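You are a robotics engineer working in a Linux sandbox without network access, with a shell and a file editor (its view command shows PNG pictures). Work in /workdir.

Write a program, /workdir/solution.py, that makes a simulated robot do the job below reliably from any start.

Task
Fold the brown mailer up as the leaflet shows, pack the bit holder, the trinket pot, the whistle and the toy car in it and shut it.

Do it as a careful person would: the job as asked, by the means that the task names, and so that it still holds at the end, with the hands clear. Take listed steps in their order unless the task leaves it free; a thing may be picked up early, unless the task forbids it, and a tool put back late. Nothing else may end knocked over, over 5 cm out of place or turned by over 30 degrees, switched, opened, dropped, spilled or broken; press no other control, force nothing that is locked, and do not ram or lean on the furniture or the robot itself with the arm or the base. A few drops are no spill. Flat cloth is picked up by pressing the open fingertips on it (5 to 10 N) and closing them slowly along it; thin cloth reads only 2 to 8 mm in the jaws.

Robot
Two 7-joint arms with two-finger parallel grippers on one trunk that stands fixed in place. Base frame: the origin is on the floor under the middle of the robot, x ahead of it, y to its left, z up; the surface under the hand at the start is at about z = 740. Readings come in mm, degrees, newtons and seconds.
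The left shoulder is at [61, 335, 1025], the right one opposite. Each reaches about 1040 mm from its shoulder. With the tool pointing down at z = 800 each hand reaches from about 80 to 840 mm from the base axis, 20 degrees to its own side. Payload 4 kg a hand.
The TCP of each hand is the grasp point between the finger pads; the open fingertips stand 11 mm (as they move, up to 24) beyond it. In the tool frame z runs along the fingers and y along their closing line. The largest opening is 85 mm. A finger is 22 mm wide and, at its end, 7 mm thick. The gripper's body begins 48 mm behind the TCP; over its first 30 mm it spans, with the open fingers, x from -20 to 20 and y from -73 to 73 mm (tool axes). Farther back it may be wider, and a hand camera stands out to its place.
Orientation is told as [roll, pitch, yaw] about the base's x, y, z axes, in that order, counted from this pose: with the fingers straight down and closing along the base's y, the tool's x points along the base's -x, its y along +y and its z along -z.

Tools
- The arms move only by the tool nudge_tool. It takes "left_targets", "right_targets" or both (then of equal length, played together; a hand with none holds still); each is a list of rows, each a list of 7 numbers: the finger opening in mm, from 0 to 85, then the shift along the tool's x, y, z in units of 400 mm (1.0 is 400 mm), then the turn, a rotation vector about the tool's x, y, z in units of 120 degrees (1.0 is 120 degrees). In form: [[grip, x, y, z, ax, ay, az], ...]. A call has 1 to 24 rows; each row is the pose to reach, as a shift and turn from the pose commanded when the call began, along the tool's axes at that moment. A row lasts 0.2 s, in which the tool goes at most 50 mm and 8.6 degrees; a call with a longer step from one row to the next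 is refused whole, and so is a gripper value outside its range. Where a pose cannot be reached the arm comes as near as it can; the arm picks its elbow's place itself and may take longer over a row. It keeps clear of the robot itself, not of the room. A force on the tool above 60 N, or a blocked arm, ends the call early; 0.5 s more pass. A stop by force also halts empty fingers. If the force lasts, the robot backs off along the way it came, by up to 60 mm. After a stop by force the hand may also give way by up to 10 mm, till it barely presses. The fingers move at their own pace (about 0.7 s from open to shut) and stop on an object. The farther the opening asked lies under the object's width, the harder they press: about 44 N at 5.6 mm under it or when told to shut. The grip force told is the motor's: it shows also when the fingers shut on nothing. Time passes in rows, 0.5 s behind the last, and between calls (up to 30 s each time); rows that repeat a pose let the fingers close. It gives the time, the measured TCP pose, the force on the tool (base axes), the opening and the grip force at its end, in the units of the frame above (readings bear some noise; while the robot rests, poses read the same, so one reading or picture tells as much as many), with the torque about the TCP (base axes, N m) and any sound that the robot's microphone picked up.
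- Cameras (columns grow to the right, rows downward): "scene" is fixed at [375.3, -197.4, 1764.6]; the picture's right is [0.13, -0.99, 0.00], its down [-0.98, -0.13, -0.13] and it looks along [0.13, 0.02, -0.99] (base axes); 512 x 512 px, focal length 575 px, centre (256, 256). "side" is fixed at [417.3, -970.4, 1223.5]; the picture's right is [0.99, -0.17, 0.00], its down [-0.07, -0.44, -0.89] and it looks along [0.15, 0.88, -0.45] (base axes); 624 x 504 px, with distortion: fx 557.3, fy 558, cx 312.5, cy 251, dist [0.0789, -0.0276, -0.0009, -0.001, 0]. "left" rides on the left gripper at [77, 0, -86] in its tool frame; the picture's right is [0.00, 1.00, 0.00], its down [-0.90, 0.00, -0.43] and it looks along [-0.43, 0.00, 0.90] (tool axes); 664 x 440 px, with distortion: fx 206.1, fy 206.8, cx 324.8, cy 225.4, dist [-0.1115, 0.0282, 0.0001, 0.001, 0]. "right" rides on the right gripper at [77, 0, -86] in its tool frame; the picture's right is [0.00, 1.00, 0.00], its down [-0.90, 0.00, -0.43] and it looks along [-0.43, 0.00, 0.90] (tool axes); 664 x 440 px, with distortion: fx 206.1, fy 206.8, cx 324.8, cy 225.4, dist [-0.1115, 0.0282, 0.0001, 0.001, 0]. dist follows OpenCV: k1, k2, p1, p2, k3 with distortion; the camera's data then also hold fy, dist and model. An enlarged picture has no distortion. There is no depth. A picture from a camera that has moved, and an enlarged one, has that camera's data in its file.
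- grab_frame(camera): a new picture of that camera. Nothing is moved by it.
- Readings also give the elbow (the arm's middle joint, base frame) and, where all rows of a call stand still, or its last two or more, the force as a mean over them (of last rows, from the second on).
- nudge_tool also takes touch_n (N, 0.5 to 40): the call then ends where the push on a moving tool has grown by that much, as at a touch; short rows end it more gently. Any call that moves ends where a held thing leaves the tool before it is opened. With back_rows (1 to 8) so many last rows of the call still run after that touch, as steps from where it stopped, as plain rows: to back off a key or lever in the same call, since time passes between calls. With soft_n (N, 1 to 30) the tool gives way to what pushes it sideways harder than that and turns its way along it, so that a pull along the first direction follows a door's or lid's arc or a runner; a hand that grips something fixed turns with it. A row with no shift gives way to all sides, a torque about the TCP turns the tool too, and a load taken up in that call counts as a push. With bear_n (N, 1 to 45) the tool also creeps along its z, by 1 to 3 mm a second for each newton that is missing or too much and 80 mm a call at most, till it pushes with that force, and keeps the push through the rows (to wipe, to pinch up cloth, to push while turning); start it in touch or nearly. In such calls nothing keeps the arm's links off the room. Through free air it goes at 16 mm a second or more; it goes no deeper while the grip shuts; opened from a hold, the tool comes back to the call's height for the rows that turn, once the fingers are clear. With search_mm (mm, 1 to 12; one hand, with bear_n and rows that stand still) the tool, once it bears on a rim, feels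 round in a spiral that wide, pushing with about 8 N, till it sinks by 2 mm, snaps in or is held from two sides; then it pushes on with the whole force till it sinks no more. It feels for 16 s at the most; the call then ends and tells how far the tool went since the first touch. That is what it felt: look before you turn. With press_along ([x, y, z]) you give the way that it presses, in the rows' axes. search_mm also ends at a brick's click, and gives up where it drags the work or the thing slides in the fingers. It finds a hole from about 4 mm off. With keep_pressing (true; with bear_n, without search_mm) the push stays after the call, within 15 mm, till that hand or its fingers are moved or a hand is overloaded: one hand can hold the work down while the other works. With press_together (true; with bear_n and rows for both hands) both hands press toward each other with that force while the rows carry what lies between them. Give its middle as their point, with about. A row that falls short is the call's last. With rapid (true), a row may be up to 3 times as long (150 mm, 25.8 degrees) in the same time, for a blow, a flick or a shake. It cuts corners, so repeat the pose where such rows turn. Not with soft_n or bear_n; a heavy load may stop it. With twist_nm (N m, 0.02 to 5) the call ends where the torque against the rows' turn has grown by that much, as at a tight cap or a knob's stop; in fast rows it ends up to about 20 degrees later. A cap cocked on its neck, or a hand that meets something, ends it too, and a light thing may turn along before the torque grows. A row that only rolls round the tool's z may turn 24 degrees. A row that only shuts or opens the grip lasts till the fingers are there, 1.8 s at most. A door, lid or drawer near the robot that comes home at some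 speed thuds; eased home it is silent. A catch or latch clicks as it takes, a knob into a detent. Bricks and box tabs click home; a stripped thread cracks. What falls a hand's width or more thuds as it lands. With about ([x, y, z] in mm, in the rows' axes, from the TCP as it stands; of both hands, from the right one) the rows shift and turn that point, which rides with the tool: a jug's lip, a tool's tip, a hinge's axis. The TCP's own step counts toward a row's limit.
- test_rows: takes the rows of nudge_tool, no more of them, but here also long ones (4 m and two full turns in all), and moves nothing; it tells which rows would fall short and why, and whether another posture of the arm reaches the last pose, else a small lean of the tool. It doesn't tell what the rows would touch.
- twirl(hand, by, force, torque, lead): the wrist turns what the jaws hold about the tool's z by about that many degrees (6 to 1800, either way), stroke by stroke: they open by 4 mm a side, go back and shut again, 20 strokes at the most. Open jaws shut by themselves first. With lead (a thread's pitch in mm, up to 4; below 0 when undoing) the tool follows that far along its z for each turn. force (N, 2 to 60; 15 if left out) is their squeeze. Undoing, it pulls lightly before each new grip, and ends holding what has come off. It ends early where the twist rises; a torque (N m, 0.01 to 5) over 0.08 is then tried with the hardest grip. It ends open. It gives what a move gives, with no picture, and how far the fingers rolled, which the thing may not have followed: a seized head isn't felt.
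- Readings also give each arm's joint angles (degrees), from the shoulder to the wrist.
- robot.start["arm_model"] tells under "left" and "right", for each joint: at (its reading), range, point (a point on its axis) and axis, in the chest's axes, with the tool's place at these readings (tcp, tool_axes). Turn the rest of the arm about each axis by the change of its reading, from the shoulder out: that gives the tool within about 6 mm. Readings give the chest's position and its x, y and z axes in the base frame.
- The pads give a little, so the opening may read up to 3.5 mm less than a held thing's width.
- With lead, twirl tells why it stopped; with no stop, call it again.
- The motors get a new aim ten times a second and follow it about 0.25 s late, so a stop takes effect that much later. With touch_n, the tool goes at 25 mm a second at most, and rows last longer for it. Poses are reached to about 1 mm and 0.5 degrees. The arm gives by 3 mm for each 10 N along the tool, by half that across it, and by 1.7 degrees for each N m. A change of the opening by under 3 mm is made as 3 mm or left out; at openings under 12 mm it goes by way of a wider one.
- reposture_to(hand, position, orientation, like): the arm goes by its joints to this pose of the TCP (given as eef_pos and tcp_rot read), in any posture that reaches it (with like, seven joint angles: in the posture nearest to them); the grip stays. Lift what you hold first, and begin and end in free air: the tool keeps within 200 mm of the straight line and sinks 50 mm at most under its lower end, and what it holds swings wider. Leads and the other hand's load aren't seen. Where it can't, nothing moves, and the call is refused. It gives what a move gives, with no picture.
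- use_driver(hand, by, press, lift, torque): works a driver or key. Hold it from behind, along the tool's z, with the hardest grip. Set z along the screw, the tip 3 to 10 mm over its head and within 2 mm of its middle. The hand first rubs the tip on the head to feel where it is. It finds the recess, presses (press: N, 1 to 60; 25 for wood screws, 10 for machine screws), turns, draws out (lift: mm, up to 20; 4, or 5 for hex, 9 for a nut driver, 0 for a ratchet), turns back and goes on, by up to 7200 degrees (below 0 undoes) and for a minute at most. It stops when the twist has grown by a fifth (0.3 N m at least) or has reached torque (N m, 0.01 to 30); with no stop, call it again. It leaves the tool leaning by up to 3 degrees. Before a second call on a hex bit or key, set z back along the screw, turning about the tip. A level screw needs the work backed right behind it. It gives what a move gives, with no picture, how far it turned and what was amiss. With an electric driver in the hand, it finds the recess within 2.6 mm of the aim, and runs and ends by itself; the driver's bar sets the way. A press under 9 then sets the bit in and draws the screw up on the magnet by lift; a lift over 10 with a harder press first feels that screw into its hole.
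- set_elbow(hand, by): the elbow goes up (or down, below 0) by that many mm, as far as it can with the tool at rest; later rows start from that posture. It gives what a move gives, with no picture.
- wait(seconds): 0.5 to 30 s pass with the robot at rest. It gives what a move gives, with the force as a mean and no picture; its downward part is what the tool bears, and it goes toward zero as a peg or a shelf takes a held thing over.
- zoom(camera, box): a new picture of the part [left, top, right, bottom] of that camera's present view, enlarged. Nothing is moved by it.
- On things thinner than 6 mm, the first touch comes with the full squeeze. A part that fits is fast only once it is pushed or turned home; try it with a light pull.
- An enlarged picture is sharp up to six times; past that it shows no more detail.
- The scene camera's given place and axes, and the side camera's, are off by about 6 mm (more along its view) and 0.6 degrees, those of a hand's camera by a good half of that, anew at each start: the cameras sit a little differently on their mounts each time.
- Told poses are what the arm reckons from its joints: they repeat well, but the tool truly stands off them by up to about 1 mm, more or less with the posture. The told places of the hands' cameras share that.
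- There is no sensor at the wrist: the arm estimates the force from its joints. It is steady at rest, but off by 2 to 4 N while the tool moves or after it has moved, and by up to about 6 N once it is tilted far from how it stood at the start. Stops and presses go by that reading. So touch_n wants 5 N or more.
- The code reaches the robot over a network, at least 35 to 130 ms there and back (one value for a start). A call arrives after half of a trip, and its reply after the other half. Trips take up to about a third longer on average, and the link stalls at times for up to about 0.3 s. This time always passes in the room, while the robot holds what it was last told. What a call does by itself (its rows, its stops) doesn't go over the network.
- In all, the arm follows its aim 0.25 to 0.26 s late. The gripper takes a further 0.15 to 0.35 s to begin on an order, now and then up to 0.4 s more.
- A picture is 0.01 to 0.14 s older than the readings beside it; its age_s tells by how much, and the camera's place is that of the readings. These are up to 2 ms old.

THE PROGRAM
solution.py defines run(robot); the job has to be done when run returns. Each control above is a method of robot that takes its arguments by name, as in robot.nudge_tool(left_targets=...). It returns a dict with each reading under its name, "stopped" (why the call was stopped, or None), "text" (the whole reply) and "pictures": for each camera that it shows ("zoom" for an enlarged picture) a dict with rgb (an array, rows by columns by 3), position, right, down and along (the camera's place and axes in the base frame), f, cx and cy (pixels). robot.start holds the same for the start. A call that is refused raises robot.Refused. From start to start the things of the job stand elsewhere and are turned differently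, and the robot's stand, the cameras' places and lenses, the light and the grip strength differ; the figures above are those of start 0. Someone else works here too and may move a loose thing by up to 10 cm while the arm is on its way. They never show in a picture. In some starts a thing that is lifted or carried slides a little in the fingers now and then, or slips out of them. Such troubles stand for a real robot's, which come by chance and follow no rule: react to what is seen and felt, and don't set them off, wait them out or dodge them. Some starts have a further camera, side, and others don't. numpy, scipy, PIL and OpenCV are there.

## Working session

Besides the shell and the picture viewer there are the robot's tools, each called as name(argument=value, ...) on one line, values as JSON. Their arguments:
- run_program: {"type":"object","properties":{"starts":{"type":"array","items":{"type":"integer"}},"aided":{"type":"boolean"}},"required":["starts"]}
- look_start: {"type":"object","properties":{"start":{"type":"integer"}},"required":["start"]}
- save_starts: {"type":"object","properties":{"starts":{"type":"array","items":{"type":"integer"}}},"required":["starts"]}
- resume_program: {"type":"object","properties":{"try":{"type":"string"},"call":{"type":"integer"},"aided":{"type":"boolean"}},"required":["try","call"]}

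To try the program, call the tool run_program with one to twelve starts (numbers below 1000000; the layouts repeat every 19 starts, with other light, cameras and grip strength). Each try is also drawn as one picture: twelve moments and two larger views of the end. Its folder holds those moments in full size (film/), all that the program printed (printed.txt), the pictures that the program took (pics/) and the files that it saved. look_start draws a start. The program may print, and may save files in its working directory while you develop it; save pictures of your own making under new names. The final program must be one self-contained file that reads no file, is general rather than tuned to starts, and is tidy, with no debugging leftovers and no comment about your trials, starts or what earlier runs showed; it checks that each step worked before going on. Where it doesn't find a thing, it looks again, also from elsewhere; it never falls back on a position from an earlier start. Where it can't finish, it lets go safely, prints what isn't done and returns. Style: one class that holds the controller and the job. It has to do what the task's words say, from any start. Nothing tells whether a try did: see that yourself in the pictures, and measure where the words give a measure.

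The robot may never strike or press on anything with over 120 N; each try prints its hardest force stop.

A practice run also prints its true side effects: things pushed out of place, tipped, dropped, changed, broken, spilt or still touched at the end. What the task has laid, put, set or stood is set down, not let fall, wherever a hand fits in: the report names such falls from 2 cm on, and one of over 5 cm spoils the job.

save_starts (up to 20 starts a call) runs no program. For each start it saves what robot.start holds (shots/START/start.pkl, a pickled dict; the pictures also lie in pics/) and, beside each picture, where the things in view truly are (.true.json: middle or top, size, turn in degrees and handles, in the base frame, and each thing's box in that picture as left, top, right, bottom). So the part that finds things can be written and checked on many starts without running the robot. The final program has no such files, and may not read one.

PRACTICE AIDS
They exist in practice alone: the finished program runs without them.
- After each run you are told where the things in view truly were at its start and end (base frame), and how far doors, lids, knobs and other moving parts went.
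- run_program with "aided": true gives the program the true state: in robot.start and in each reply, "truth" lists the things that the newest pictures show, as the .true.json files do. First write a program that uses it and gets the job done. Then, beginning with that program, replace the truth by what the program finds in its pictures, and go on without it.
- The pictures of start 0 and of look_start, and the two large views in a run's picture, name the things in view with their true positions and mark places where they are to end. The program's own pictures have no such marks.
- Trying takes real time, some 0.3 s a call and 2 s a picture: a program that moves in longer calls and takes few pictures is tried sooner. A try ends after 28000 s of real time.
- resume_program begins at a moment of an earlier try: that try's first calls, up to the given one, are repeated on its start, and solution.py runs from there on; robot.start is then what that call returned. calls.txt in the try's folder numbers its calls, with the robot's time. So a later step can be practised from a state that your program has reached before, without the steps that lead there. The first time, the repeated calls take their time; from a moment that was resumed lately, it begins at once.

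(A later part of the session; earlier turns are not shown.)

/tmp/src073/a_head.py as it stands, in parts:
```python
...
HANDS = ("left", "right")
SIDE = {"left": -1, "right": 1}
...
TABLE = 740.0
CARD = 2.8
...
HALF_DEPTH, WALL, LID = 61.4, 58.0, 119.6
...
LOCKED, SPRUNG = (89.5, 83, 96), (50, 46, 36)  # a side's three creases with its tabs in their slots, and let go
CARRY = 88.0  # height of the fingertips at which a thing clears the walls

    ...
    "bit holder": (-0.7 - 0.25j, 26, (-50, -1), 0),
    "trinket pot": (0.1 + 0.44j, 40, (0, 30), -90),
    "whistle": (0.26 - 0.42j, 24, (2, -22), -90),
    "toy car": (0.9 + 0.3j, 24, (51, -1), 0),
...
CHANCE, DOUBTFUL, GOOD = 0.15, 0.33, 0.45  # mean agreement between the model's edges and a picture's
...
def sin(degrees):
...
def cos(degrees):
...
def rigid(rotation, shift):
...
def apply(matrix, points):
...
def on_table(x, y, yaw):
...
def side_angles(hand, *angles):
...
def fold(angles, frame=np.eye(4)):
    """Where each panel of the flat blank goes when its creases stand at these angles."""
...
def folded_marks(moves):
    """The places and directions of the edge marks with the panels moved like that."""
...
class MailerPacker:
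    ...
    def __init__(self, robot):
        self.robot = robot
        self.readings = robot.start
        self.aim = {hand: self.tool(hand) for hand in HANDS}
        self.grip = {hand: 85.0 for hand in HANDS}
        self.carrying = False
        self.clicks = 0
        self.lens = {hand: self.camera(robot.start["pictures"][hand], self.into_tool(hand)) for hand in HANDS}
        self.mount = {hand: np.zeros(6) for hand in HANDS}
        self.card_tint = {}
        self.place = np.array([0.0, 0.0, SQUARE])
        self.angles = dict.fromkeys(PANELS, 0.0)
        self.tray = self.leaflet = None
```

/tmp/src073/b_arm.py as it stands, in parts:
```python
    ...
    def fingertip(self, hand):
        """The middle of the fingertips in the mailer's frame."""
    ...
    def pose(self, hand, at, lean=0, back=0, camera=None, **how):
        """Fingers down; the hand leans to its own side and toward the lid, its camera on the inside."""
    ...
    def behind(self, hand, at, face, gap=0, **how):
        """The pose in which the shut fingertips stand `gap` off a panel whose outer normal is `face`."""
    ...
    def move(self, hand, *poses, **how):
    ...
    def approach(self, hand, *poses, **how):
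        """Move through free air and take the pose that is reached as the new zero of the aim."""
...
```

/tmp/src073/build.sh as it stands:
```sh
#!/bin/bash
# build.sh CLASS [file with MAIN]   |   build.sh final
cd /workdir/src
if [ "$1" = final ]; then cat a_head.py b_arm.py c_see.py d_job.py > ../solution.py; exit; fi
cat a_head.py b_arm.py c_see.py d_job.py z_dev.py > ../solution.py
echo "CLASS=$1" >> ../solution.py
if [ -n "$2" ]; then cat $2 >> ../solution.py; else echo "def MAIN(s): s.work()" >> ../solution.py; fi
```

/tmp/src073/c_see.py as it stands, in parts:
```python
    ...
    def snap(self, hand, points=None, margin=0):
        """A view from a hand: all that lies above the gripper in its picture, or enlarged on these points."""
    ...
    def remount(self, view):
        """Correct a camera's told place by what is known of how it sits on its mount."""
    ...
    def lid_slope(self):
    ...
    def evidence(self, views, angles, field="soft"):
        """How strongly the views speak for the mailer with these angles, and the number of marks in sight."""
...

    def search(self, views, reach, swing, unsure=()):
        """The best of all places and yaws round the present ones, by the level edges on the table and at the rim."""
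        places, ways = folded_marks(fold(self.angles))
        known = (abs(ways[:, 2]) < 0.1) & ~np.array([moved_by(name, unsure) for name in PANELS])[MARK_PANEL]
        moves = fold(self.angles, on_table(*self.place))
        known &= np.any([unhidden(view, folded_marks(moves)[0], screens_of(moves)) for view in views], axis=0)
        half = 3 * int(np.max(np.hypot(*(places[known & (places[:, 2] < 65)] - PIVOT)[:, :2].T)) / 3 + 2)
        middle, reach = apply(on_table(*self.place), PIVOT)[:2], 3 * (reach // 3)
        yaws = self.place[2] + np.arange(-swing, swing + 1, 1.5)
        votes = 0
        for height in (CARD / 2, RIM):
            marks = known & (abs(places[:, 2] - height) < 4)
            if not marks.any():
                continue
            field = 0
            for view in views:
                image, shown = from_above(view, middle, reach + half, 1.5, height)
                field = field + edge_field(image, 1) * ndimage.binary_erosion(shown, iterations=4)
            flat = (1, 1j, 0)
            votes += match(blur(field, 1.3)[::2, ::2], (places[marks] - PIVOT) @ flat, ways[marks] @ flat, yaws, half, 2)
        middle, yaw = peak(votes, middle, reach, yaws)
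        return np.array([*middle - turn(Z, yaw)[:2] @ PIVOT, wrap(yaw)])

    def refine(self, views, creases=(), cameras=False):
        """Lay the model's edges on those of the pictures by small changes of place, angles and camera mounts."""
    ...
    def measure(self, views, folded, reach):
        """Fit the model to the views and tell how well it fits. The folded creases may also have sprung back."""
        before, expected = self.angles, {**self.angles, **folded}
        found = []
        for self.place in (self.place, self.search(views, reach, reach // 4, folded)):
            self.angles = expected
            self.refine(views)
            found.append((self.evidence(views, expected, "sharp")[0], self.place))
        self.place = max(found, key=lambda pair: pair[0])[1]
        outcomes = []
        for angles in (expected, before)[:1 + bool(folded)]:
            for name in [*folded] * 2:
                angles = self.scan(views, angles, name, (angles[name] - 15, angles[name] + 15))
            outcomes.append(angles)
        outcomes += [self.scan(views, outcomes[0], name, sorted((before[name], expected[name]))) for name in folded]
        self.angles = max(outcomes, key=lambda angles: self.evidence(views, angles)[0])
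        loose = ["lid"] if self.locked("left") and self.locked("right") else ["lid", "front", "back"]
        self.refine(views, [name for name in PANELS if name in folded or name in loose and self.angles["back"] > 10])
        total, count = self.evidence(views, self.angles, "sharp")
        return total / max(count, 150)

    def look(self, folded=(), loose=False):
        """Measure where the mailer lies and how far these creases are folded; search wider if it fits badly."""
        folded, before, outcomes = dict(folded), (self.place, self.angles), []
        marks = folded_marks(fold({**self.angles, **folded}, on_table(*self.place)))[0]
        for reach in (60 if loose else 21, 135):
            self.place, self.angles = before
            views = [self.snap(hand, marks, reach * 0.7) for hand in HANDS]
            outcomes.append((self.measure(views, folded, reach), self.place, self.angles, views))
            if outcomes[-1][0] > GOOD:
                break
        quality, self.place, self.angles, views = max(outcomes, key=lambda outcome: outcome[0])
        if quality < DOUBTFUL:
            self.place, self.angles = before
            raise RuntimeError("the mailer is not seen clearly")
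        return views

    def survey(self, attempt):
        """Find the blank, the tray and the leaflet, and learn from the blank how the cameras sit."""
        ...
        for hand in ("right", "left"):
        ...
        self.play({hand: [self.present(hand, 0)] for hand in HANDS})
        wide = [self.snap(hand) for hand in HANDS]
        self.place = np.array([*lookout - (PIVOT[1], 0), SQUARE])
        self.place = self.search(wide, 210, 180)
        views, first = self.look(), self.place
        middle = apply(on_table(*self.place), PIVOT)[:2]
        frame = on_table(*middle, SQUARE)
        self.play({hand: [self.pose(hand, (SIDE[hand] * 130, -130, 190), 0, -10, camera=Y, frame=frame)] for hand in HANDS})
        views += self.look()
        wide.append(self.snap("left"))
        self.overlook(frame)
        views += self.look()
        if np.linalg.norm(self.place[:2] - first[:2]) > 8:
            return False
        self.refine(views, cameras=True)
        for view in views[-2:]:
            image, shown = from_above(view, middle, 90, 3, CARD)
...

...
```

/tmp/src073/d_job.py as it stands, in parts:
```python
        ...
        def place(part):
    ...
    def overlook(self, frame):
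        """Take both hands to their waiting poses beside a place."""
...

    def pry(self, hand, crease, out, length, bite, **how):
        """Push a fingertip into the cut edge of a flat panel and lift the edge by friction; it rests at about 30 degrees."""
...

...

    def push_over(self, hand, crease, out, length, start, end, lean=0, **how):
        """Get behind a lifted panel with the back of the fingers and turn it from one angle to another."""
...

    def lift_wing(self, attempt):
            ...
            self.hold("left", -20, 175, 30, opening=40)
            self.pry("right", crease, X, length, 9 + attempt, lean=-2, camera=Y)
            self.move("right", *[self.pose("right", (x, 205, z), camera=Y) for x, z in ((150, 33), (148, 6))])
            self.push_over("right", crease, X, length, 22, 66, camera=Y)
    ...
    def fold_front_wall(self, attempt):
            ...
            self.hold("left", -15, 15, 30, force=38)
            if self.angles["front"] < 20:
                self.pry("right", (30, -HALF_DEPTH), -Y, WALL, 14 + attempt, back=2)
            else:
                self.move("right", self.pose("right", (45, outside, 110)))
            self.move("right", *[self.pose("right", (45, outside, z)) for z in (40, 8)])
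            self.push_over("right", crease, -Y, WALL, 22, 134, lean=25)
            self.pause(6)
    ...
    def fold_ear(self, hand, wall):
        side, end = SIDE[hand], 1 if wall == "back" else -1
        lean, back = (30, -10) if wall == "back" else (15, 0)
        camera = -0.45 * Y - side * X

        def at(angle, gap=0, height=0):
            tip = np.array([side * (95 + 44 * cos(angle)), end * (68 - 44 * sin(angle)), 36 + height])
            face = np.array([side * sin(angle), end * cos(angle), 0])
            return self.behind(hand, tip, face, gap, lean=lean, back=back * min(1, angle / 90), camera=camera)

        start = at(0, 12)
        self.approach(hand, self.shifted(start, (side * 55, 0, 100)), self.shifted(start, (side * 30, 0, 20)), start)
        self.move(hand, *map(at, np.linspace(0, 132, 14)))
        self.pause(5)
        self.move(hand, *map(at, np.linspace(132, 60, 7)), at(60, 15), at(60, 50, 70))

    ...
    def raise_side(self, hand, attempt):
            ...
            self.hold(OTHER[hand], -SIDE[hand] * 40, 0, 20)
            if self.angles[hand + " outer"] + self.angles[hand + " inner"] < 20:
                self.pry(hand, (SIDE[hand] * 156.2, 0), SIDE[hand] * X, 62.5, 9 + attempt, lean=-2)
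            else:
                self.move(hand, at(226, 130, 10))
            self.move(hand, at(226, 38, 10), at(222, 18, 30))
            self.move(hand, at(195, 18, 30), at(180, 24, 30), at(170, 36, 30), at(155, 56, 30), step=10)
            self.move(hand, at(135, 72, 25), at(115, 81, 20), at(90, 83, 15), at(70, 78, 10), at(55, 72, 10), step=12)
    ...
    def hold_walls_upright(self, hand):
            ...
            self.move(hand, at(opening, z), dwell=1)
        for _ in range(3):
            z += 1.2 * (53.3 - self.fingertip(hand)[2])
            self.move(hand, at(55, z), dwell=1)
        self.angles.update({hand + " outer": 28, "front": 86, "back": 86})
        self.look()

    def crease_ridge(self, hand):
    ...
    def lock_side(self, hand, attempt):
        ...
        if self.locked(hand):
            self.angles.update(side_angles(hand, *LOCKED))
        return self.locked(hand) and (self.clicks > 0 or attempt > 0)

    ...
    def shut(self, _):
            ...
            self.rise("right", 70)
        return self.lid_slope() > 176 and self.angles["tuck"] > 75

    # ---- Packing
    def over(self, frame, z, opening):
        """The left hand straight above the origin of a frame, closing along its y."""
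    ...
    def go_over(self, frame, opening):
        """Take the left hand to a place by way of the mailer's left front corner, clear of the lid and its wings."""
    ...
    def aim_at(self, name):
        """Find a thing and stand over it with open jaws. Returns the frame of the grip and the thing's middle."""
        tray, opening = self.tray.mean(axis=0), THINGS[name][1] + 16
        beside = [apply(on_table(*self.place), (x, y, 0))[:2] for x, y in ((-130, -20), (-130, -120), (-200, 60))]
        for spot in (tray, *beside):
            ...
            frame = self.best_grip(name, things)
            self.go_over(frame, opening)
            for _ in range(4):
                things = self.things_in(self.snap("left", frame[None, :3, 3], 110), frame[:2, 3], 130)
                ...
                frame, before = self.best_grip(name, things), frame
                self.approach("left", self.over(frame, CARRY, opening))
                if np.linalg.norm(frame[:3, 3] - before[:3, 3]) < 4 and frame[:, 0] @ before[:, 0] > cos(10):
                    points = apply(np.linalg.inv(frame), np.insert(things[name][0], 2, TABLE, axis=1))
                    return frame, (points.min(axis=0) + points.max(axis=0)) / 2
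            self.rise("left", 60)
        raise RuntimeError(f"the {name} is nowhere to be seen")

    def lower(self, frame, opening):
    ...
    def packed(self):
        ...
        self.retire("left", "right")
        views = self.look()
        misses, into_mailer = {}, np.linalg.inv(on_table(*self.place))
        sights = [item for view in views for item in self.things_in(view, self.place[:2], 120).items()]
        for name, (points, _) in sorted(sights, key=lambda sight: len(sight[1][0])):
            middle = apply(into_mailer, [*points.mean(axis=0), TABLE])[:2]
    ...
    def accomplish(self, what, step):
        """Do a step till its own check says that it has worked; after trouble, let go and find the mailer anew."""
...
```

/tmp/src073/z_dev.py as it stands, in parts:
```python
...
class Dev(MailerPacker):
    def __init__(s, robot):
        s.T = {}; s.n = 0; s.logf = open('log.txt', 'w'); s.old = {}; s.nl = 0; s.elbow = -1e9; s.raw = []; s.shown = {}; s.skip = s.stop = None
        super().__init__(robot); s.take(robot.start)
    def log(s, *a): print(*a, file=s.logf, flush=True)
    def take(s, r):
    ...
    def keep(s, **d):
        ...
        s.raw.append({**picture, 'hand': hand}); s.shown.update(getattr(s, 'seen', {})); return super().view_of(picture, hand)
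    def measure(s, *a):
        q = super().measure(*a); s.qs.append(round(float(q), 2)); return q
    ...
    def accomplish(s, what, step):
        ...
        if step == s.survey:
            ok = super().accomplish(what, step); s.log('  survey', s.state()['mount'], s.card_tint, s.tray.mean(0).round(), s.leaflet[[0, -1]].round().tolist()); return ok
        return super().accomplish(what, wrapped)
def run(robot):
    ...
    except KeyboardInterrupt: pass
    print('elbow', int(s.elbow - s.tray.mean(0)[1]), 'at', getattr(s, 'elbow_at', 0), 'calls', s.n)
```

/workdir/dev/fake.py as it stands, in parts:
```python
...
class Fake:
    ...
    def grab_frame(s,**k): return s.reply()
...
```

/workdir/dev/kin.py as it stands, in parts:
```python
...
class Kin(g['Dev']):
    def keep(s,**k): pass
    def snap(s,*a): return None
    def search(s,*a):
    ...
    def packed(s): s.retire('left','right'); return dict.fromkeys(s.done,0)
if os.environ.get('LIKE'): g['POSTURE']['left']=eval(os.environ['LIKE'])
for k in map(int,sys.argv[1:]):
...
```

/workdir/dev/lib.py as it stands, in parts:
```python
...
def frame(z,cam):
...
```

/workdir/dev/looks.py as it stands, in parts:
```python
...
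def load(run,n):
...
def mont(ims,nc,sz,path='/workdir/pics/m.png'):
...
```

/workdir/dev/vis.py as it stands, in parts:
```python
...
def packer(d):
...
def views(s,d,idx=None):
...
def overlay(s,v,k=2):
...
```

```bash
cd /workdir && python3 - <<'EOF'
import pickle
for r,ns in (('072_start27',(44,45,48,49,52,53)),('072_start19',(44,45)),('072_start2',(35,36))):
  for n in ns:
    d=pickle.load(open(f'runs/{r}/look{n:03d}.pkl','rb')); T=d['truth']
    print(r,n,[T['brown mailer '+k]['now'] for k in('front wall','back wall','lid')],[d['state']['angles'][k] for k in('front','back','lid')])
EOF
cat dev/vis.py | head -60; python3 dev/looks.py 072_start27 2 640 45 46
```

```text
072_start27 44 [71.3, 69.5, -15.7] [73.0, 69.6, -15.9]
072_start27 45 [91.8, 87.8, -15.7] [91.8, 88.7, -17.0]
072_start27 48 [77.8, 90.0, -15.7] [79.4, 77.6, -16.4]
072_start27 49 [92.0, 87.0, -15.8] [84.7, 87.0, -16.3]
072_start27 52 [77.8, 73.7, -15.9] [79.4, 74.4, -17.2]
072_start27 53 [90.9, 88.2, -16.0] [91.1, 88.9, -16.9]
072_start19 44 [68.5, 66.8, -15.2] [69.6, 67.4, -16.6]
072_start19 45 [85.4, 83.9, -21.5] [85.9, 85.5, -24.0]
072_start2 35 [69.1, 68.7, -15.8] [70.8, 68.6, -16.2]
072_start2 36 [87.2, 82.6, -25.0] [87.9, 83.5, -27.2]
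import sys,os,time,glob; sys.path.insert(0,'/workdir/dev')
os.environ['OMP_NUM_THREADS']=os.environ['OPENBLAS_NUM_THREADS']='1'
from looks import *
cv2.setNumThreads(1)
G={}; exec(''.join(open('/workdir/src/'+f).read() for f in('a_head.py','b_arm.py','c_see.py','d_job.py','z_dev.py')),G); globals().update({k:v for k,v in G.items() if k not in('load','mont')})
def undist(v):
    if v.get('dist') is None: return v
    K=np.array([[v['f'],0,v['cx']-.5],[0,v['fy'],v['cy']-.5],[0,0,1]]); f=v['f']*.92; N=np.array([[f,0,v['cx']-.5],[0,f,v['cy']-.5],[0,0,1]])
    return {**v,'rgb':cv2.undistort(v['rgb'],K,np.array(v['dist']),None,N),'f':f,'dist':None}
class Rb: pass
def packer(d):
    r=Rb(); r.start={**d['readings'],'pictures':{h:d['views'][0] for h in HANDS}}; return MailerPacker(r)
def views(s,d,idx=None):
    s.readings=d['readings']
    return [s.view_of(undist(v),v["hand"] if v["hand"] in HANDS else "left") for i,v in enumerate(d["views"]) if idx is None or i in idx]
def truth(d,seen=False):
    T=d['truth']; m=T['brown mailer']
    return np.array([*m['centre'][:2],m['yaw']],float),{v:T['brown mailer '+k]['now'] for k,v in TRUE.items() if 'brown mailer '+k in T and (not seen or 'brown mailer '+k in d['seen'])}
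def overlay(s,v,k=2):
    mv=fold(s.angles,on_table(*s.place)); P,W=folded_marks(mv); seen=s.seen_marks(v,mv); im=cv2.resize(v['rgb'],None,fx=k,fy=k,interpolation=cv2.INTER_CUBIC)
    a=agreement(v,v['sharp'],P[seen],W[seen])
    for p,x in zip(project(v,P[seen]),a): cv2.circle(im,(int(((p.real+.5)*k-.5)*16),int(((p.imag+.5)*k-.5)*16)),18,(0,0,255) if x>.3 else (255,0,0),-1,cv2.LINE_AA,4)
    return im
RUNS=[os.path.basename(p) for p in sorted(glob.glob('/workdir/runs/*')) if os.path.exists(p+'/look003.pkl')]
```

View /workdir/pics/m.png

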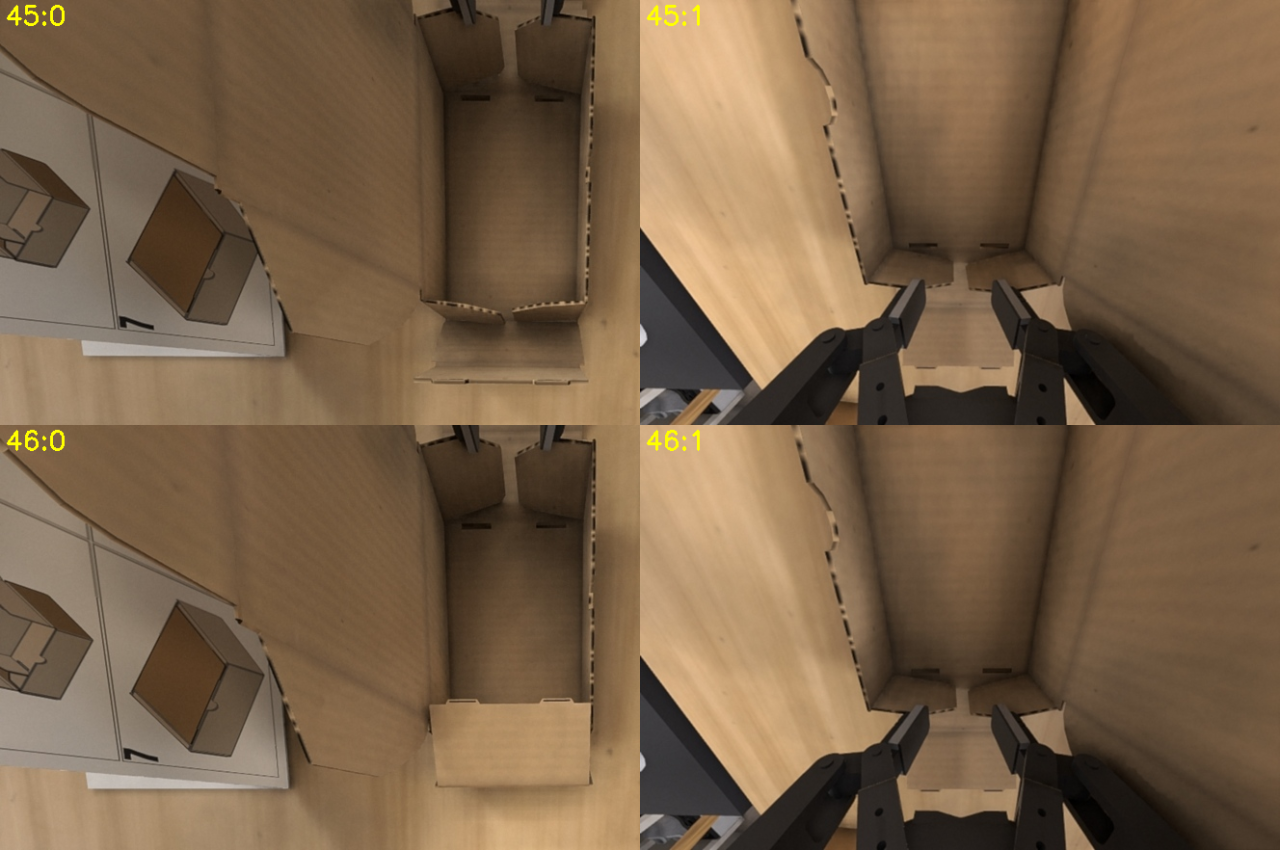

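```bash
cd /workdir && python3 - <<'EOF'
import re
def sub(path, old, new):
    s=open(path).read(); assert s.count(old)==1,(path,old[:60],s.count(old)); open(path,'w').write(s.replace(old,new))
C,D,ZD='src/c_see.py','src/d_job.py','src/z_dev.py'
# survey
sub(C,'''        total, count = self.evidence(views, self.angles, "sharp")
        return total / max(count, 150)

''','''        return self.quality(views)

    def snaps(self, angles, margin):
        """A view of the whole mailer from each hand."""
        return [self.snap(hand, folded_marks(fold(angles, on_table(*self.place)))[0], margin) for hand in HANDS]

''')
sub(C,'''    def search(self, views, reach''','''    def quality(self, views):
        total, count = self.evidence(views, self.angles, "sharp")
        return total / max(count, 150)

    def search(self, views, reach''')
sub(C,'''        marks = folded_marks(fold({**self.angles, **folded}, on_table(*self.place)))[0]
        for reach''','''        for reach''')
sub(C,'''views = [self.snap(hand, marks, reach * 0.7) for hand in HANDS]''','''views = self.snaps({**self.angles, **folded}, reach * 0.7)''')
sub(C,'''        wide = [self.snap(hand) for hand in HANDS]
''','''        self.mount = {hand: np.zeros(6) for hand in HANDS}
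        wide = [self.snap(hand) for hand in HANDS]
''')
sub(C,'''        views, first = self.look(), self.place
''','''        views = self.snaps(self.angles, 20)
''')
sub(C,'''        views += self.look()
        wide.append(self.snap("left"))
        self.overlook(frame)
        views += self.look()
        if np.linalg.norm(self.place[:2] - first[:2]) > 8:
            return False
        self.refine(views, cameras=True)
''','''        views += self.snaps(self.angles, 20)
        wide.append(self.snap("left"))
        self.overlook(frame)
        views += self.snaps(self.angles, 20)
        for _ in range(2):
            self.refine(views, cameras=True)
        if min(self.quality([view]) for view in views) < DOUBTFUL:
            return False
        for view in wide:
            self.remount(view)
''')
# pry
s=open(D).read(); a=s.index('    def pry('); b=s.index('    def push_over(')
s=s[:a]+'''    def pry(self, hand, name, crease, out, length, bite, **how):
        """Push a fingertip into the cut edge of a flat panel and lift the edge by friction, till it rests well off the table."""
        def at(distance, height):
            return self.behind(hand, np.array([*crease, height]) + out * distance, out, -CARD / 2, **how)

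        for deep in bite + np.array([0, 2, 4, 2]):
            self.approach(hand, at(length + 6, 110), at(length + 6, 50), at(length + 6, 8))
            self.move(hand, at(length + 6, -2.5), at(length - 2, -2), at(length - deep, -1), at(length - deep, -0.3), step=5)
            self.move(hand, *[at(length * cos(a) - deep * cos(a / 1.5), (length - 6) * sin(a)) for a in range(7, 43, 7)])
            self.move(hand, *[at((length - 9.5) * cos(a), (length - 6.5) * sin(a)) for a in (48, 56, 64)])
            self.move(hand, at(0.62 * length, 0.78 * length), at(length + 8, 0.7 * length), at(length + 20, 120))
            self.look({name: 28})
            if self.angles[name] > LIFTED:
                return
        raise RuntimeError("an edge of the blank cannot be lifted")

'''+s[b:]
open(D,'w').write(s)
sub('src/a_head.py','CARRY = 88.0','LIFTED = 20  # from this angle on, a finger gets behind a panel\nCARRY = 88.0')
sub(D,'''self.pry("right", crease, X,''','''self.pry("right", "right wing", crease, X,''')
sub(D,'''for x, z in ((150, 33), (148, 6))''','''for x, z in ((152, 50), (148, 6))''')
sub(D,'''            if self.angles["front"] < 20:
                self.pry("right", (30, -HALF_DEPTH), -Y, WALL, 14 + attempt, back=2)
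            else:
                self.move("right", self.pose("right", (45, outside, 110)))
            self.move("right", *[self.pose("right", (45, outside, z)) for z in (40, 8)])
''','''            if self.angles["front"] < LIFTED:
                self.pry("right", "front", (30, -HALF_DEPTH), -Y, WALL, 14 + attempt, back=2)
            self.approach("right", *[self.pose("right", (45, outside, z)) for z in (110, 40, 8)])
''')
sub(D,'''self.angles[hand + " inner"] < 20:
                self.pry(hand, (SIDE[hand] * 156.2, 0), SIDE[hand] * X, 62.5, 9 + attempt, lean=-2)
            else:
                self.move(hand, at(226, 130, 10))
            self.move(hand, at(226, 38, 10), at(222, 18, 30))
''','''self.angles[hand + " inner"] < LIFTED:
                self.pry(hand, hand + " inner", (SIDE[hand] * 156.2, 0), SIDE[hand] * X, 62.5, 9 + attempt, lean=-2)
            self.approach(hand, at(226, 120, 10), at(226, 38, 10), at(222, 18, 30))
''')
# ears
sub(D,'''        lean, back = (30, -10) if wall == "back" else (15, 0)
        camera = -0.45 * Y - side * X

        def at(angle, gap=0, height=0):
            tip = np.array([side * (95 + 44 * cos(angle)), end * (68 - 44 * sin(angle)), 36 + height])
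            face = np.array([side * sin(angle), end * cos(angle), 0])
            return self.behind(hand, tip, face, gap, lean=lean, back=back * min(1, angle / 90), camera=camera)

        start = at(0, 12)
''','''
        def at(angle, gap=0, height=0):
            tip = np.array([side * (95 + 44 * cos(angle)), end * (68 - 44 * sin(angle)), 36 + height])
            face = np.array([side * sin(angle), end * cos(angle), 0])
            past = np.interp(angle, [40, 100], [0, 1])  # how far the hand has got past the lid's wing
            lean, back, skew = (40 - 10 * past, -10 * min(1, angle / 90), past) if wall == "back" else (15, 0, 1)
            return self.behind(hand, tip, face, gap, lean=lean, back=back, camera=-0.45 * skew * Y - side * X)

        start = at(0, 22)
''')
# ear press
sub(D,'''        for _ in range(3):
            z += 1.2 * (53.3 - self.fingertip(hand)[2])
            self.move(hand, at(55, z), dwell=1)
        self.angles.update({hand + " outer": 28, "front": 86, "back": 86})
        self.look()
''','''        self.angles[hand + " outer"], lack = min(33, self.angles[hand + " outer"]), 2.5
        for _ in range(4):
            z = max(47, z - np.clip(lack, -3, 3))
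            self.move(hand, at(55, z), dwell=1)
            self.look({"front": 84, "back": 83})
            lack = min(84.5 - (self.angles["front"] + self.angles["back"]) / 2, 88 - self.angles["front"])
            if abs(lack) < 1.6:
                return
''')
# packing
sub(D,'''        """Find a thing and stand over it with open jaws. Returns the frame of the grip and the thing's middle."""
''','''        """Find a thing and stand over it with open jaws. Returns the frame of the grip and the thing's middle."""
        aside = rigid(np.eye(3), -24 * X)  # from there the fingers hide no part of the thing
''')
sub(D,'''            self.go_over(frame, opening)
''','''            self.go_over(frame @ aside, opening)
''')
sub(D,'''                self.approach("left", self.over(frame, CARRY, opening))
                if np.linalg.norm(frame[:3, 3] - before[:3, 3]) < 4 and frame[:, 0] @ before[:, 0] > cos(10):
                    points = apply(np.linalg.inv(frame), np.insert(things[name][0], 2, TABLE, axis=1))
                    return frame, (points.min(axis=0) + points.max(axis=0)) / 2
''','''                if np.linalg.norm(frame[:3, 3] - before[:3, 3]) < 4 and frame[:, 0] @ before[:, 0] > cos(10):
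                    self.approach("left", self.over(frame, CARRY, opening))
                    points = apply(np.linalg.inv(frame), np.insert(things[name][0], 2, TABLE, axis=1))
                    return frame, (points.min(axis=0) + points.max(axis=0)) / 2
                self.approach("left", self.over(frame @ aside, CARRY, opening))
''')
sub('src/a_head.py','40, (0, 30), -90)','40, (0, 33), -90)')
sub('src/a_head.py','24, (2, -22), -90)','24, (0, -24), -90)')
sub(ZD,'''s.card_tint, s.tray.mean(0).round(), s.leaflet[[0, -1]].round().tolist()); return ok''','''s.card_tint, *((s.tray.mean(0).round(), s.leaflet[[0, -1]].round().tolist()) if ok else ())); return ok''')
sub(ZD,'''        s.lens = ''' if False else '''        super().__init__(robot); s.take(robot.start)''','''        s.step = ''
        if 'left' not in robot.start['pictures']:
            robot.start['pictures'] = {h: robot.grab_frame(camera=h)['pictures'][h] for h in HANDS}
        super().__init__(robot); s.take(robot.start)''')
sub(ZD,'''    print('elbow',''','''    if s.tray is not None: print('elbow',''')
sub(ZD,'''    def measure(s, *a):''','''    def quality(s, views):
        q = super().quality(views)
        if len(views) == 1: s.log('  view q', round(float(q), 2))
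        return q
    def measure(s, *a):''')
sub(ZD,'''ok = super().accomplish(what, step); s.log(''','''ok = super().accomplish(what, step); s.keep(tag='survey'); s.log(''')
EOF
cat > /tmp/t1.py <<'EOF'
import sys; sys.path.insert(0,'/workdir/dev')
from vis import *
for n in (82,85,88):
    d=load('072_start19',n); s=packer(d); st=d['state']; s.place=np.array(st['place']); s.angles=dict(st['angles']); s.mount={h:np.array(m) for h,m in st['mount'].items()}
    V=views(s,d,[len(d['views'])-2,len(d['views'])-1]); print(s.angles['front'],s.angles['back'],s.angles['lid'])
    s.angles.update(front=89,back=90,lid=91,tuck=90); s.refine(V,['lid'])
    print([(t,int(s.evidence(V,{**s.angles,'tuck':t})[0]),int(s.evidence(V,{**s.angles,'tuck':t},'sharp')[0])) for t in range(30,100,6)])
    print([(t,int(s.evidence(V,{**s.angles,'lid':t})[0]),int(s.evidence(V,{**s.angles,'lid':t},'sharp')[0])) for t in range(60,100,3)])
mont([overlay(s,v) for v in V],2,640)
EOF
python3 /tmp/t1.py; python3 dev/looks.py 072_start6
```

```text
99.6 90.7 91.9
[(30, 636, 408), (36, 642, 411), (42, 646, 413), (48, 674, 428), (54, 681, 431), (60, 658, 423), (66, 674, 421), (72, 658, 428), (78, 651, 425), (84, 648, 423), (90, 654, 428), (96, 653, 427)]
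[(60, 435, 275), (63, 452, 284), (66, 458, 289), (69, 461, 288), (72, 473, 288), (75, 599, 362), (78, 558, 354), (81, 566, 358), (84, 574, 361), (87, 589, 363), (90, 616, 383), (93, 656, 428), (96, 631, 402), (99, 565, 361)]
99.6 90.7 92.2
[(30, 648, 430), (36, 654, 434), (42, 663, 436), (48, 685, 448), (54, 693, 453), (60, 671, 444), (66, 683, 441), (72, 670, 450), (78, 661, 444), (84, 662, 445), (90, 666, 449), (96, 664, 447)]
[(60, 447, 293), (63, 465, 305), (66, 479, 315), (69, 480, 312), (72, 489, 312), (75, 607, 380), (78, 571, 376), (81, 579, 383), (84, 589, 387), (87, 602, 389), (90, 629, 407), (93, 666, 449), (96, 644, 427), (99, 578, 384)]
99.6 90.7 92.3
[(30, 646, 428), (36, 653, 433), (42, 659, 434), (48, 686, 450), (54, 689, 452), (60, 670, 444), (66, 684, 439), (72, 667, 448), (78, 661, 444), (84, 661, 445), (90, 665, 448), (96, 664, 447)]
[(60, 450, 294), (63, 467, 303), (66, 478, 311), (69, 480, 311), (72, 491, 313), (75, 606, 380), (78, 570, 377), (81, 579, 383), (84, 587, 385), (87, 603, 389), (90, 626, 404), (93, 661, 445), (96, 648, 432), (99, 583, 389)]
001 finding the blank, the   | 002 finding the blank, the   | 003 finding the blank, the   | 004 finding the blank, the   | 005 finding the blank, the   | 006 finding the blank, the   | 007 finding the blank, the   | 008 finding the blank, the   | 009 finding the blank, the   | 010 finding the blank, the   | 011 finding the blank, the   | 
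```

View /workdir/pics/m.png

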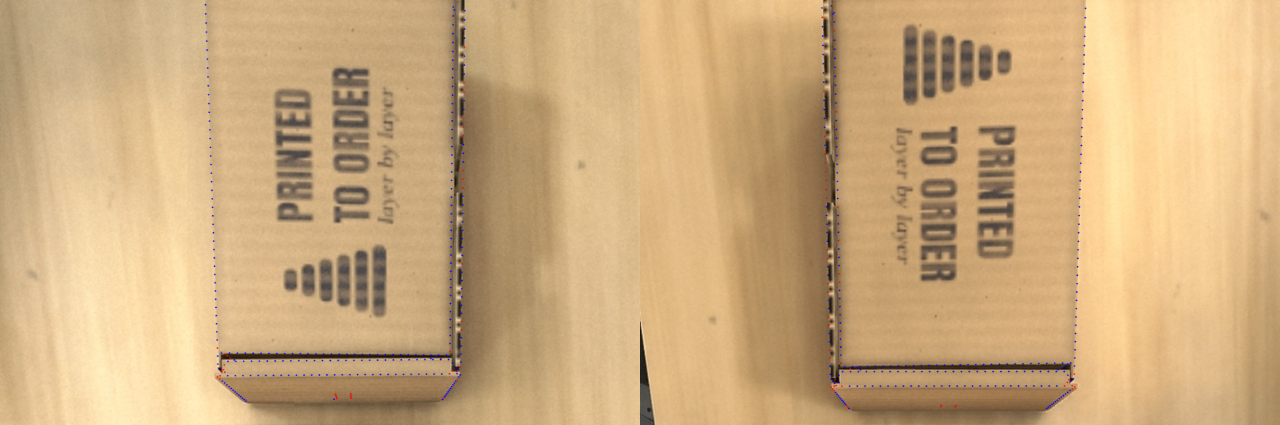

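```bash
cd /workdir && python3 - <<'EOF'
def sub(path, old, new):
    s=open(path).read(); assert s.count(old)==1,(path,old[:60],s.count(old)); open(path,'w').write(s.replace(old,new))
C,D,ZD='src/c_see.py','src/d_job.py','src/z_dev.py'
sub(D,'''        return self.lid_slope() > 176 and self.angles["tuck"] > 75
''','''        views = self.look()
        tucked, *outside = (self.evidence(views, {**self.angles, "tuck": angle}, "sharp")[0] for angle in (90, *range(30, 72, 3)))
        return self.lid_slope() > 176 and max(outside) < tucked + 20
''')
sub(D,'''            self.angles.update(side_angles(hand, *LOCKED))
        return''','''            self.angles.update(side_angles(hand, *LOCKED), front=88, back=88)
        return''')
EOF
sed -i 's/def snap(s,\*a): return None/def snap(s,*a): return None\n    def quality(s,*a): return 1\n    def remount(s,*a): pass\n    def evidence(s,*a): return 0,0/' dev/kin.py; src/build.sh Dev; (LEAF=275 python3 dev/kin.py 0 1 2 3 4 5 6 7 8 9 > /tmp/k1 2>&1 &  LEAF=275 python3 dev/kin.py 10 11 12 13 14 15 16 17 18 > /tmp/k2 2>&1; wait); cat /tmp/k1 /tmp/k2 | grep -v '^The mailer' | cut -c1-250
```

```text
Traceback (most recent call last):
  File "/workdir/dev/kin.py", line 38, in <module>
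    s.work(); E={}; J={}
    ~~~~~~^^
  File "<string>", line 1226, in work
  File "<string>", line 1319, in accomplish
  File "<string>", line 1213, in accomplish
  File "<string>", line 644, in survey
  File "<string>", line 232, in from_above
  File "<string>", line 179, in project
TypeError: 'NoneType' object is not subscriptable
Traceback (most recent call last):
  File "/workdir/dev/kin.py", line 38, in <module>
    s.work(); E={}; J={}
    ~~~~~~^^
  File "<string>", line 1226, in work
  File "<string>", line 1319, in accomplish
  File "<string>", line 1213, in accomplish
  File "<string>", line 644, in survey
  File "<string>", line 232, in from_above
  File "<string>", line 179, in project
TypeError: 'NoneType' object is not subscriptable
```

```bash
cd /workdir && sed -i "s/def snap(s,\*a): return None/def snap(s,*a): return {'hand':'left'}/; s/^if os.environ.get('LIKE')/g['from_above']=lambda *a:(np.ones((2,2,3)),np.ones((2,2),bool))\nif os.environ.get('LIKE')/" dev/kin.py; (LEAF=275 python3 dev/kin.py 0 1 2 3 4 5 6 7 8 9 > /tmp/k1 2>&1 &  LEAF=275 python3 dev/kin.py 10 11 12 13 14 15 16 17 18 > /tmp/k2 2>&1; wait); cat /tmp/k1 /tmp/k2 | grep -vE '^The mailer|^elbow' | cut -c1-250
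```

```text
0 t 665 tray [505.5  70. ] elbow>120: {} bad {}
1 t 624 tray [509.  132.5] elbow>120: {} bad {}
2 t 628 tray [510.  137.5] elbow>120: {} bad {}
3 t 628 tray [505.5 170. ] elbow>120: {} bad {}
4 t 629 tray [503.5 137.5] elbow>120: {} bad {}
5 t 619 tray [456.5 177. ] elbow>120: {} bad {}
6 t 614 tray [447.5 218. ] elbow>120: {} bad {}
7 t 638 tray [505.5 164. ] elbow>120: {} bad {}
8 t 639 tray [406.  165.5] elbow>120: {} bad {}
9 t 614 tray [502.5 178. ] elbow>120: {} bad {}
10 t 625 tray [555.5 270. ] elbow>120: {} bad {}
11 t 623 tray [556.5 169.5] elbow>120: {} bad {}
12 t 637 tray [459.5 165.5] elbow>120: {} bad {}
13 t 624 tray [451.5 238.5] elbow>120: {} bad {}
14 t 647 tray [513. 181.] elbow>120: {} bad {}
15 t 628 tray [506. 113.] elbow>120: {} bad {}
16 t 634 tray [554.5 164. ] elbow>120: {} bad {}
17 t 623 tray [502.5  71.5] elbow>120: {} bad {}
18 t 614 tray [551.5 175. ] elbow>120: {} bad {}
```

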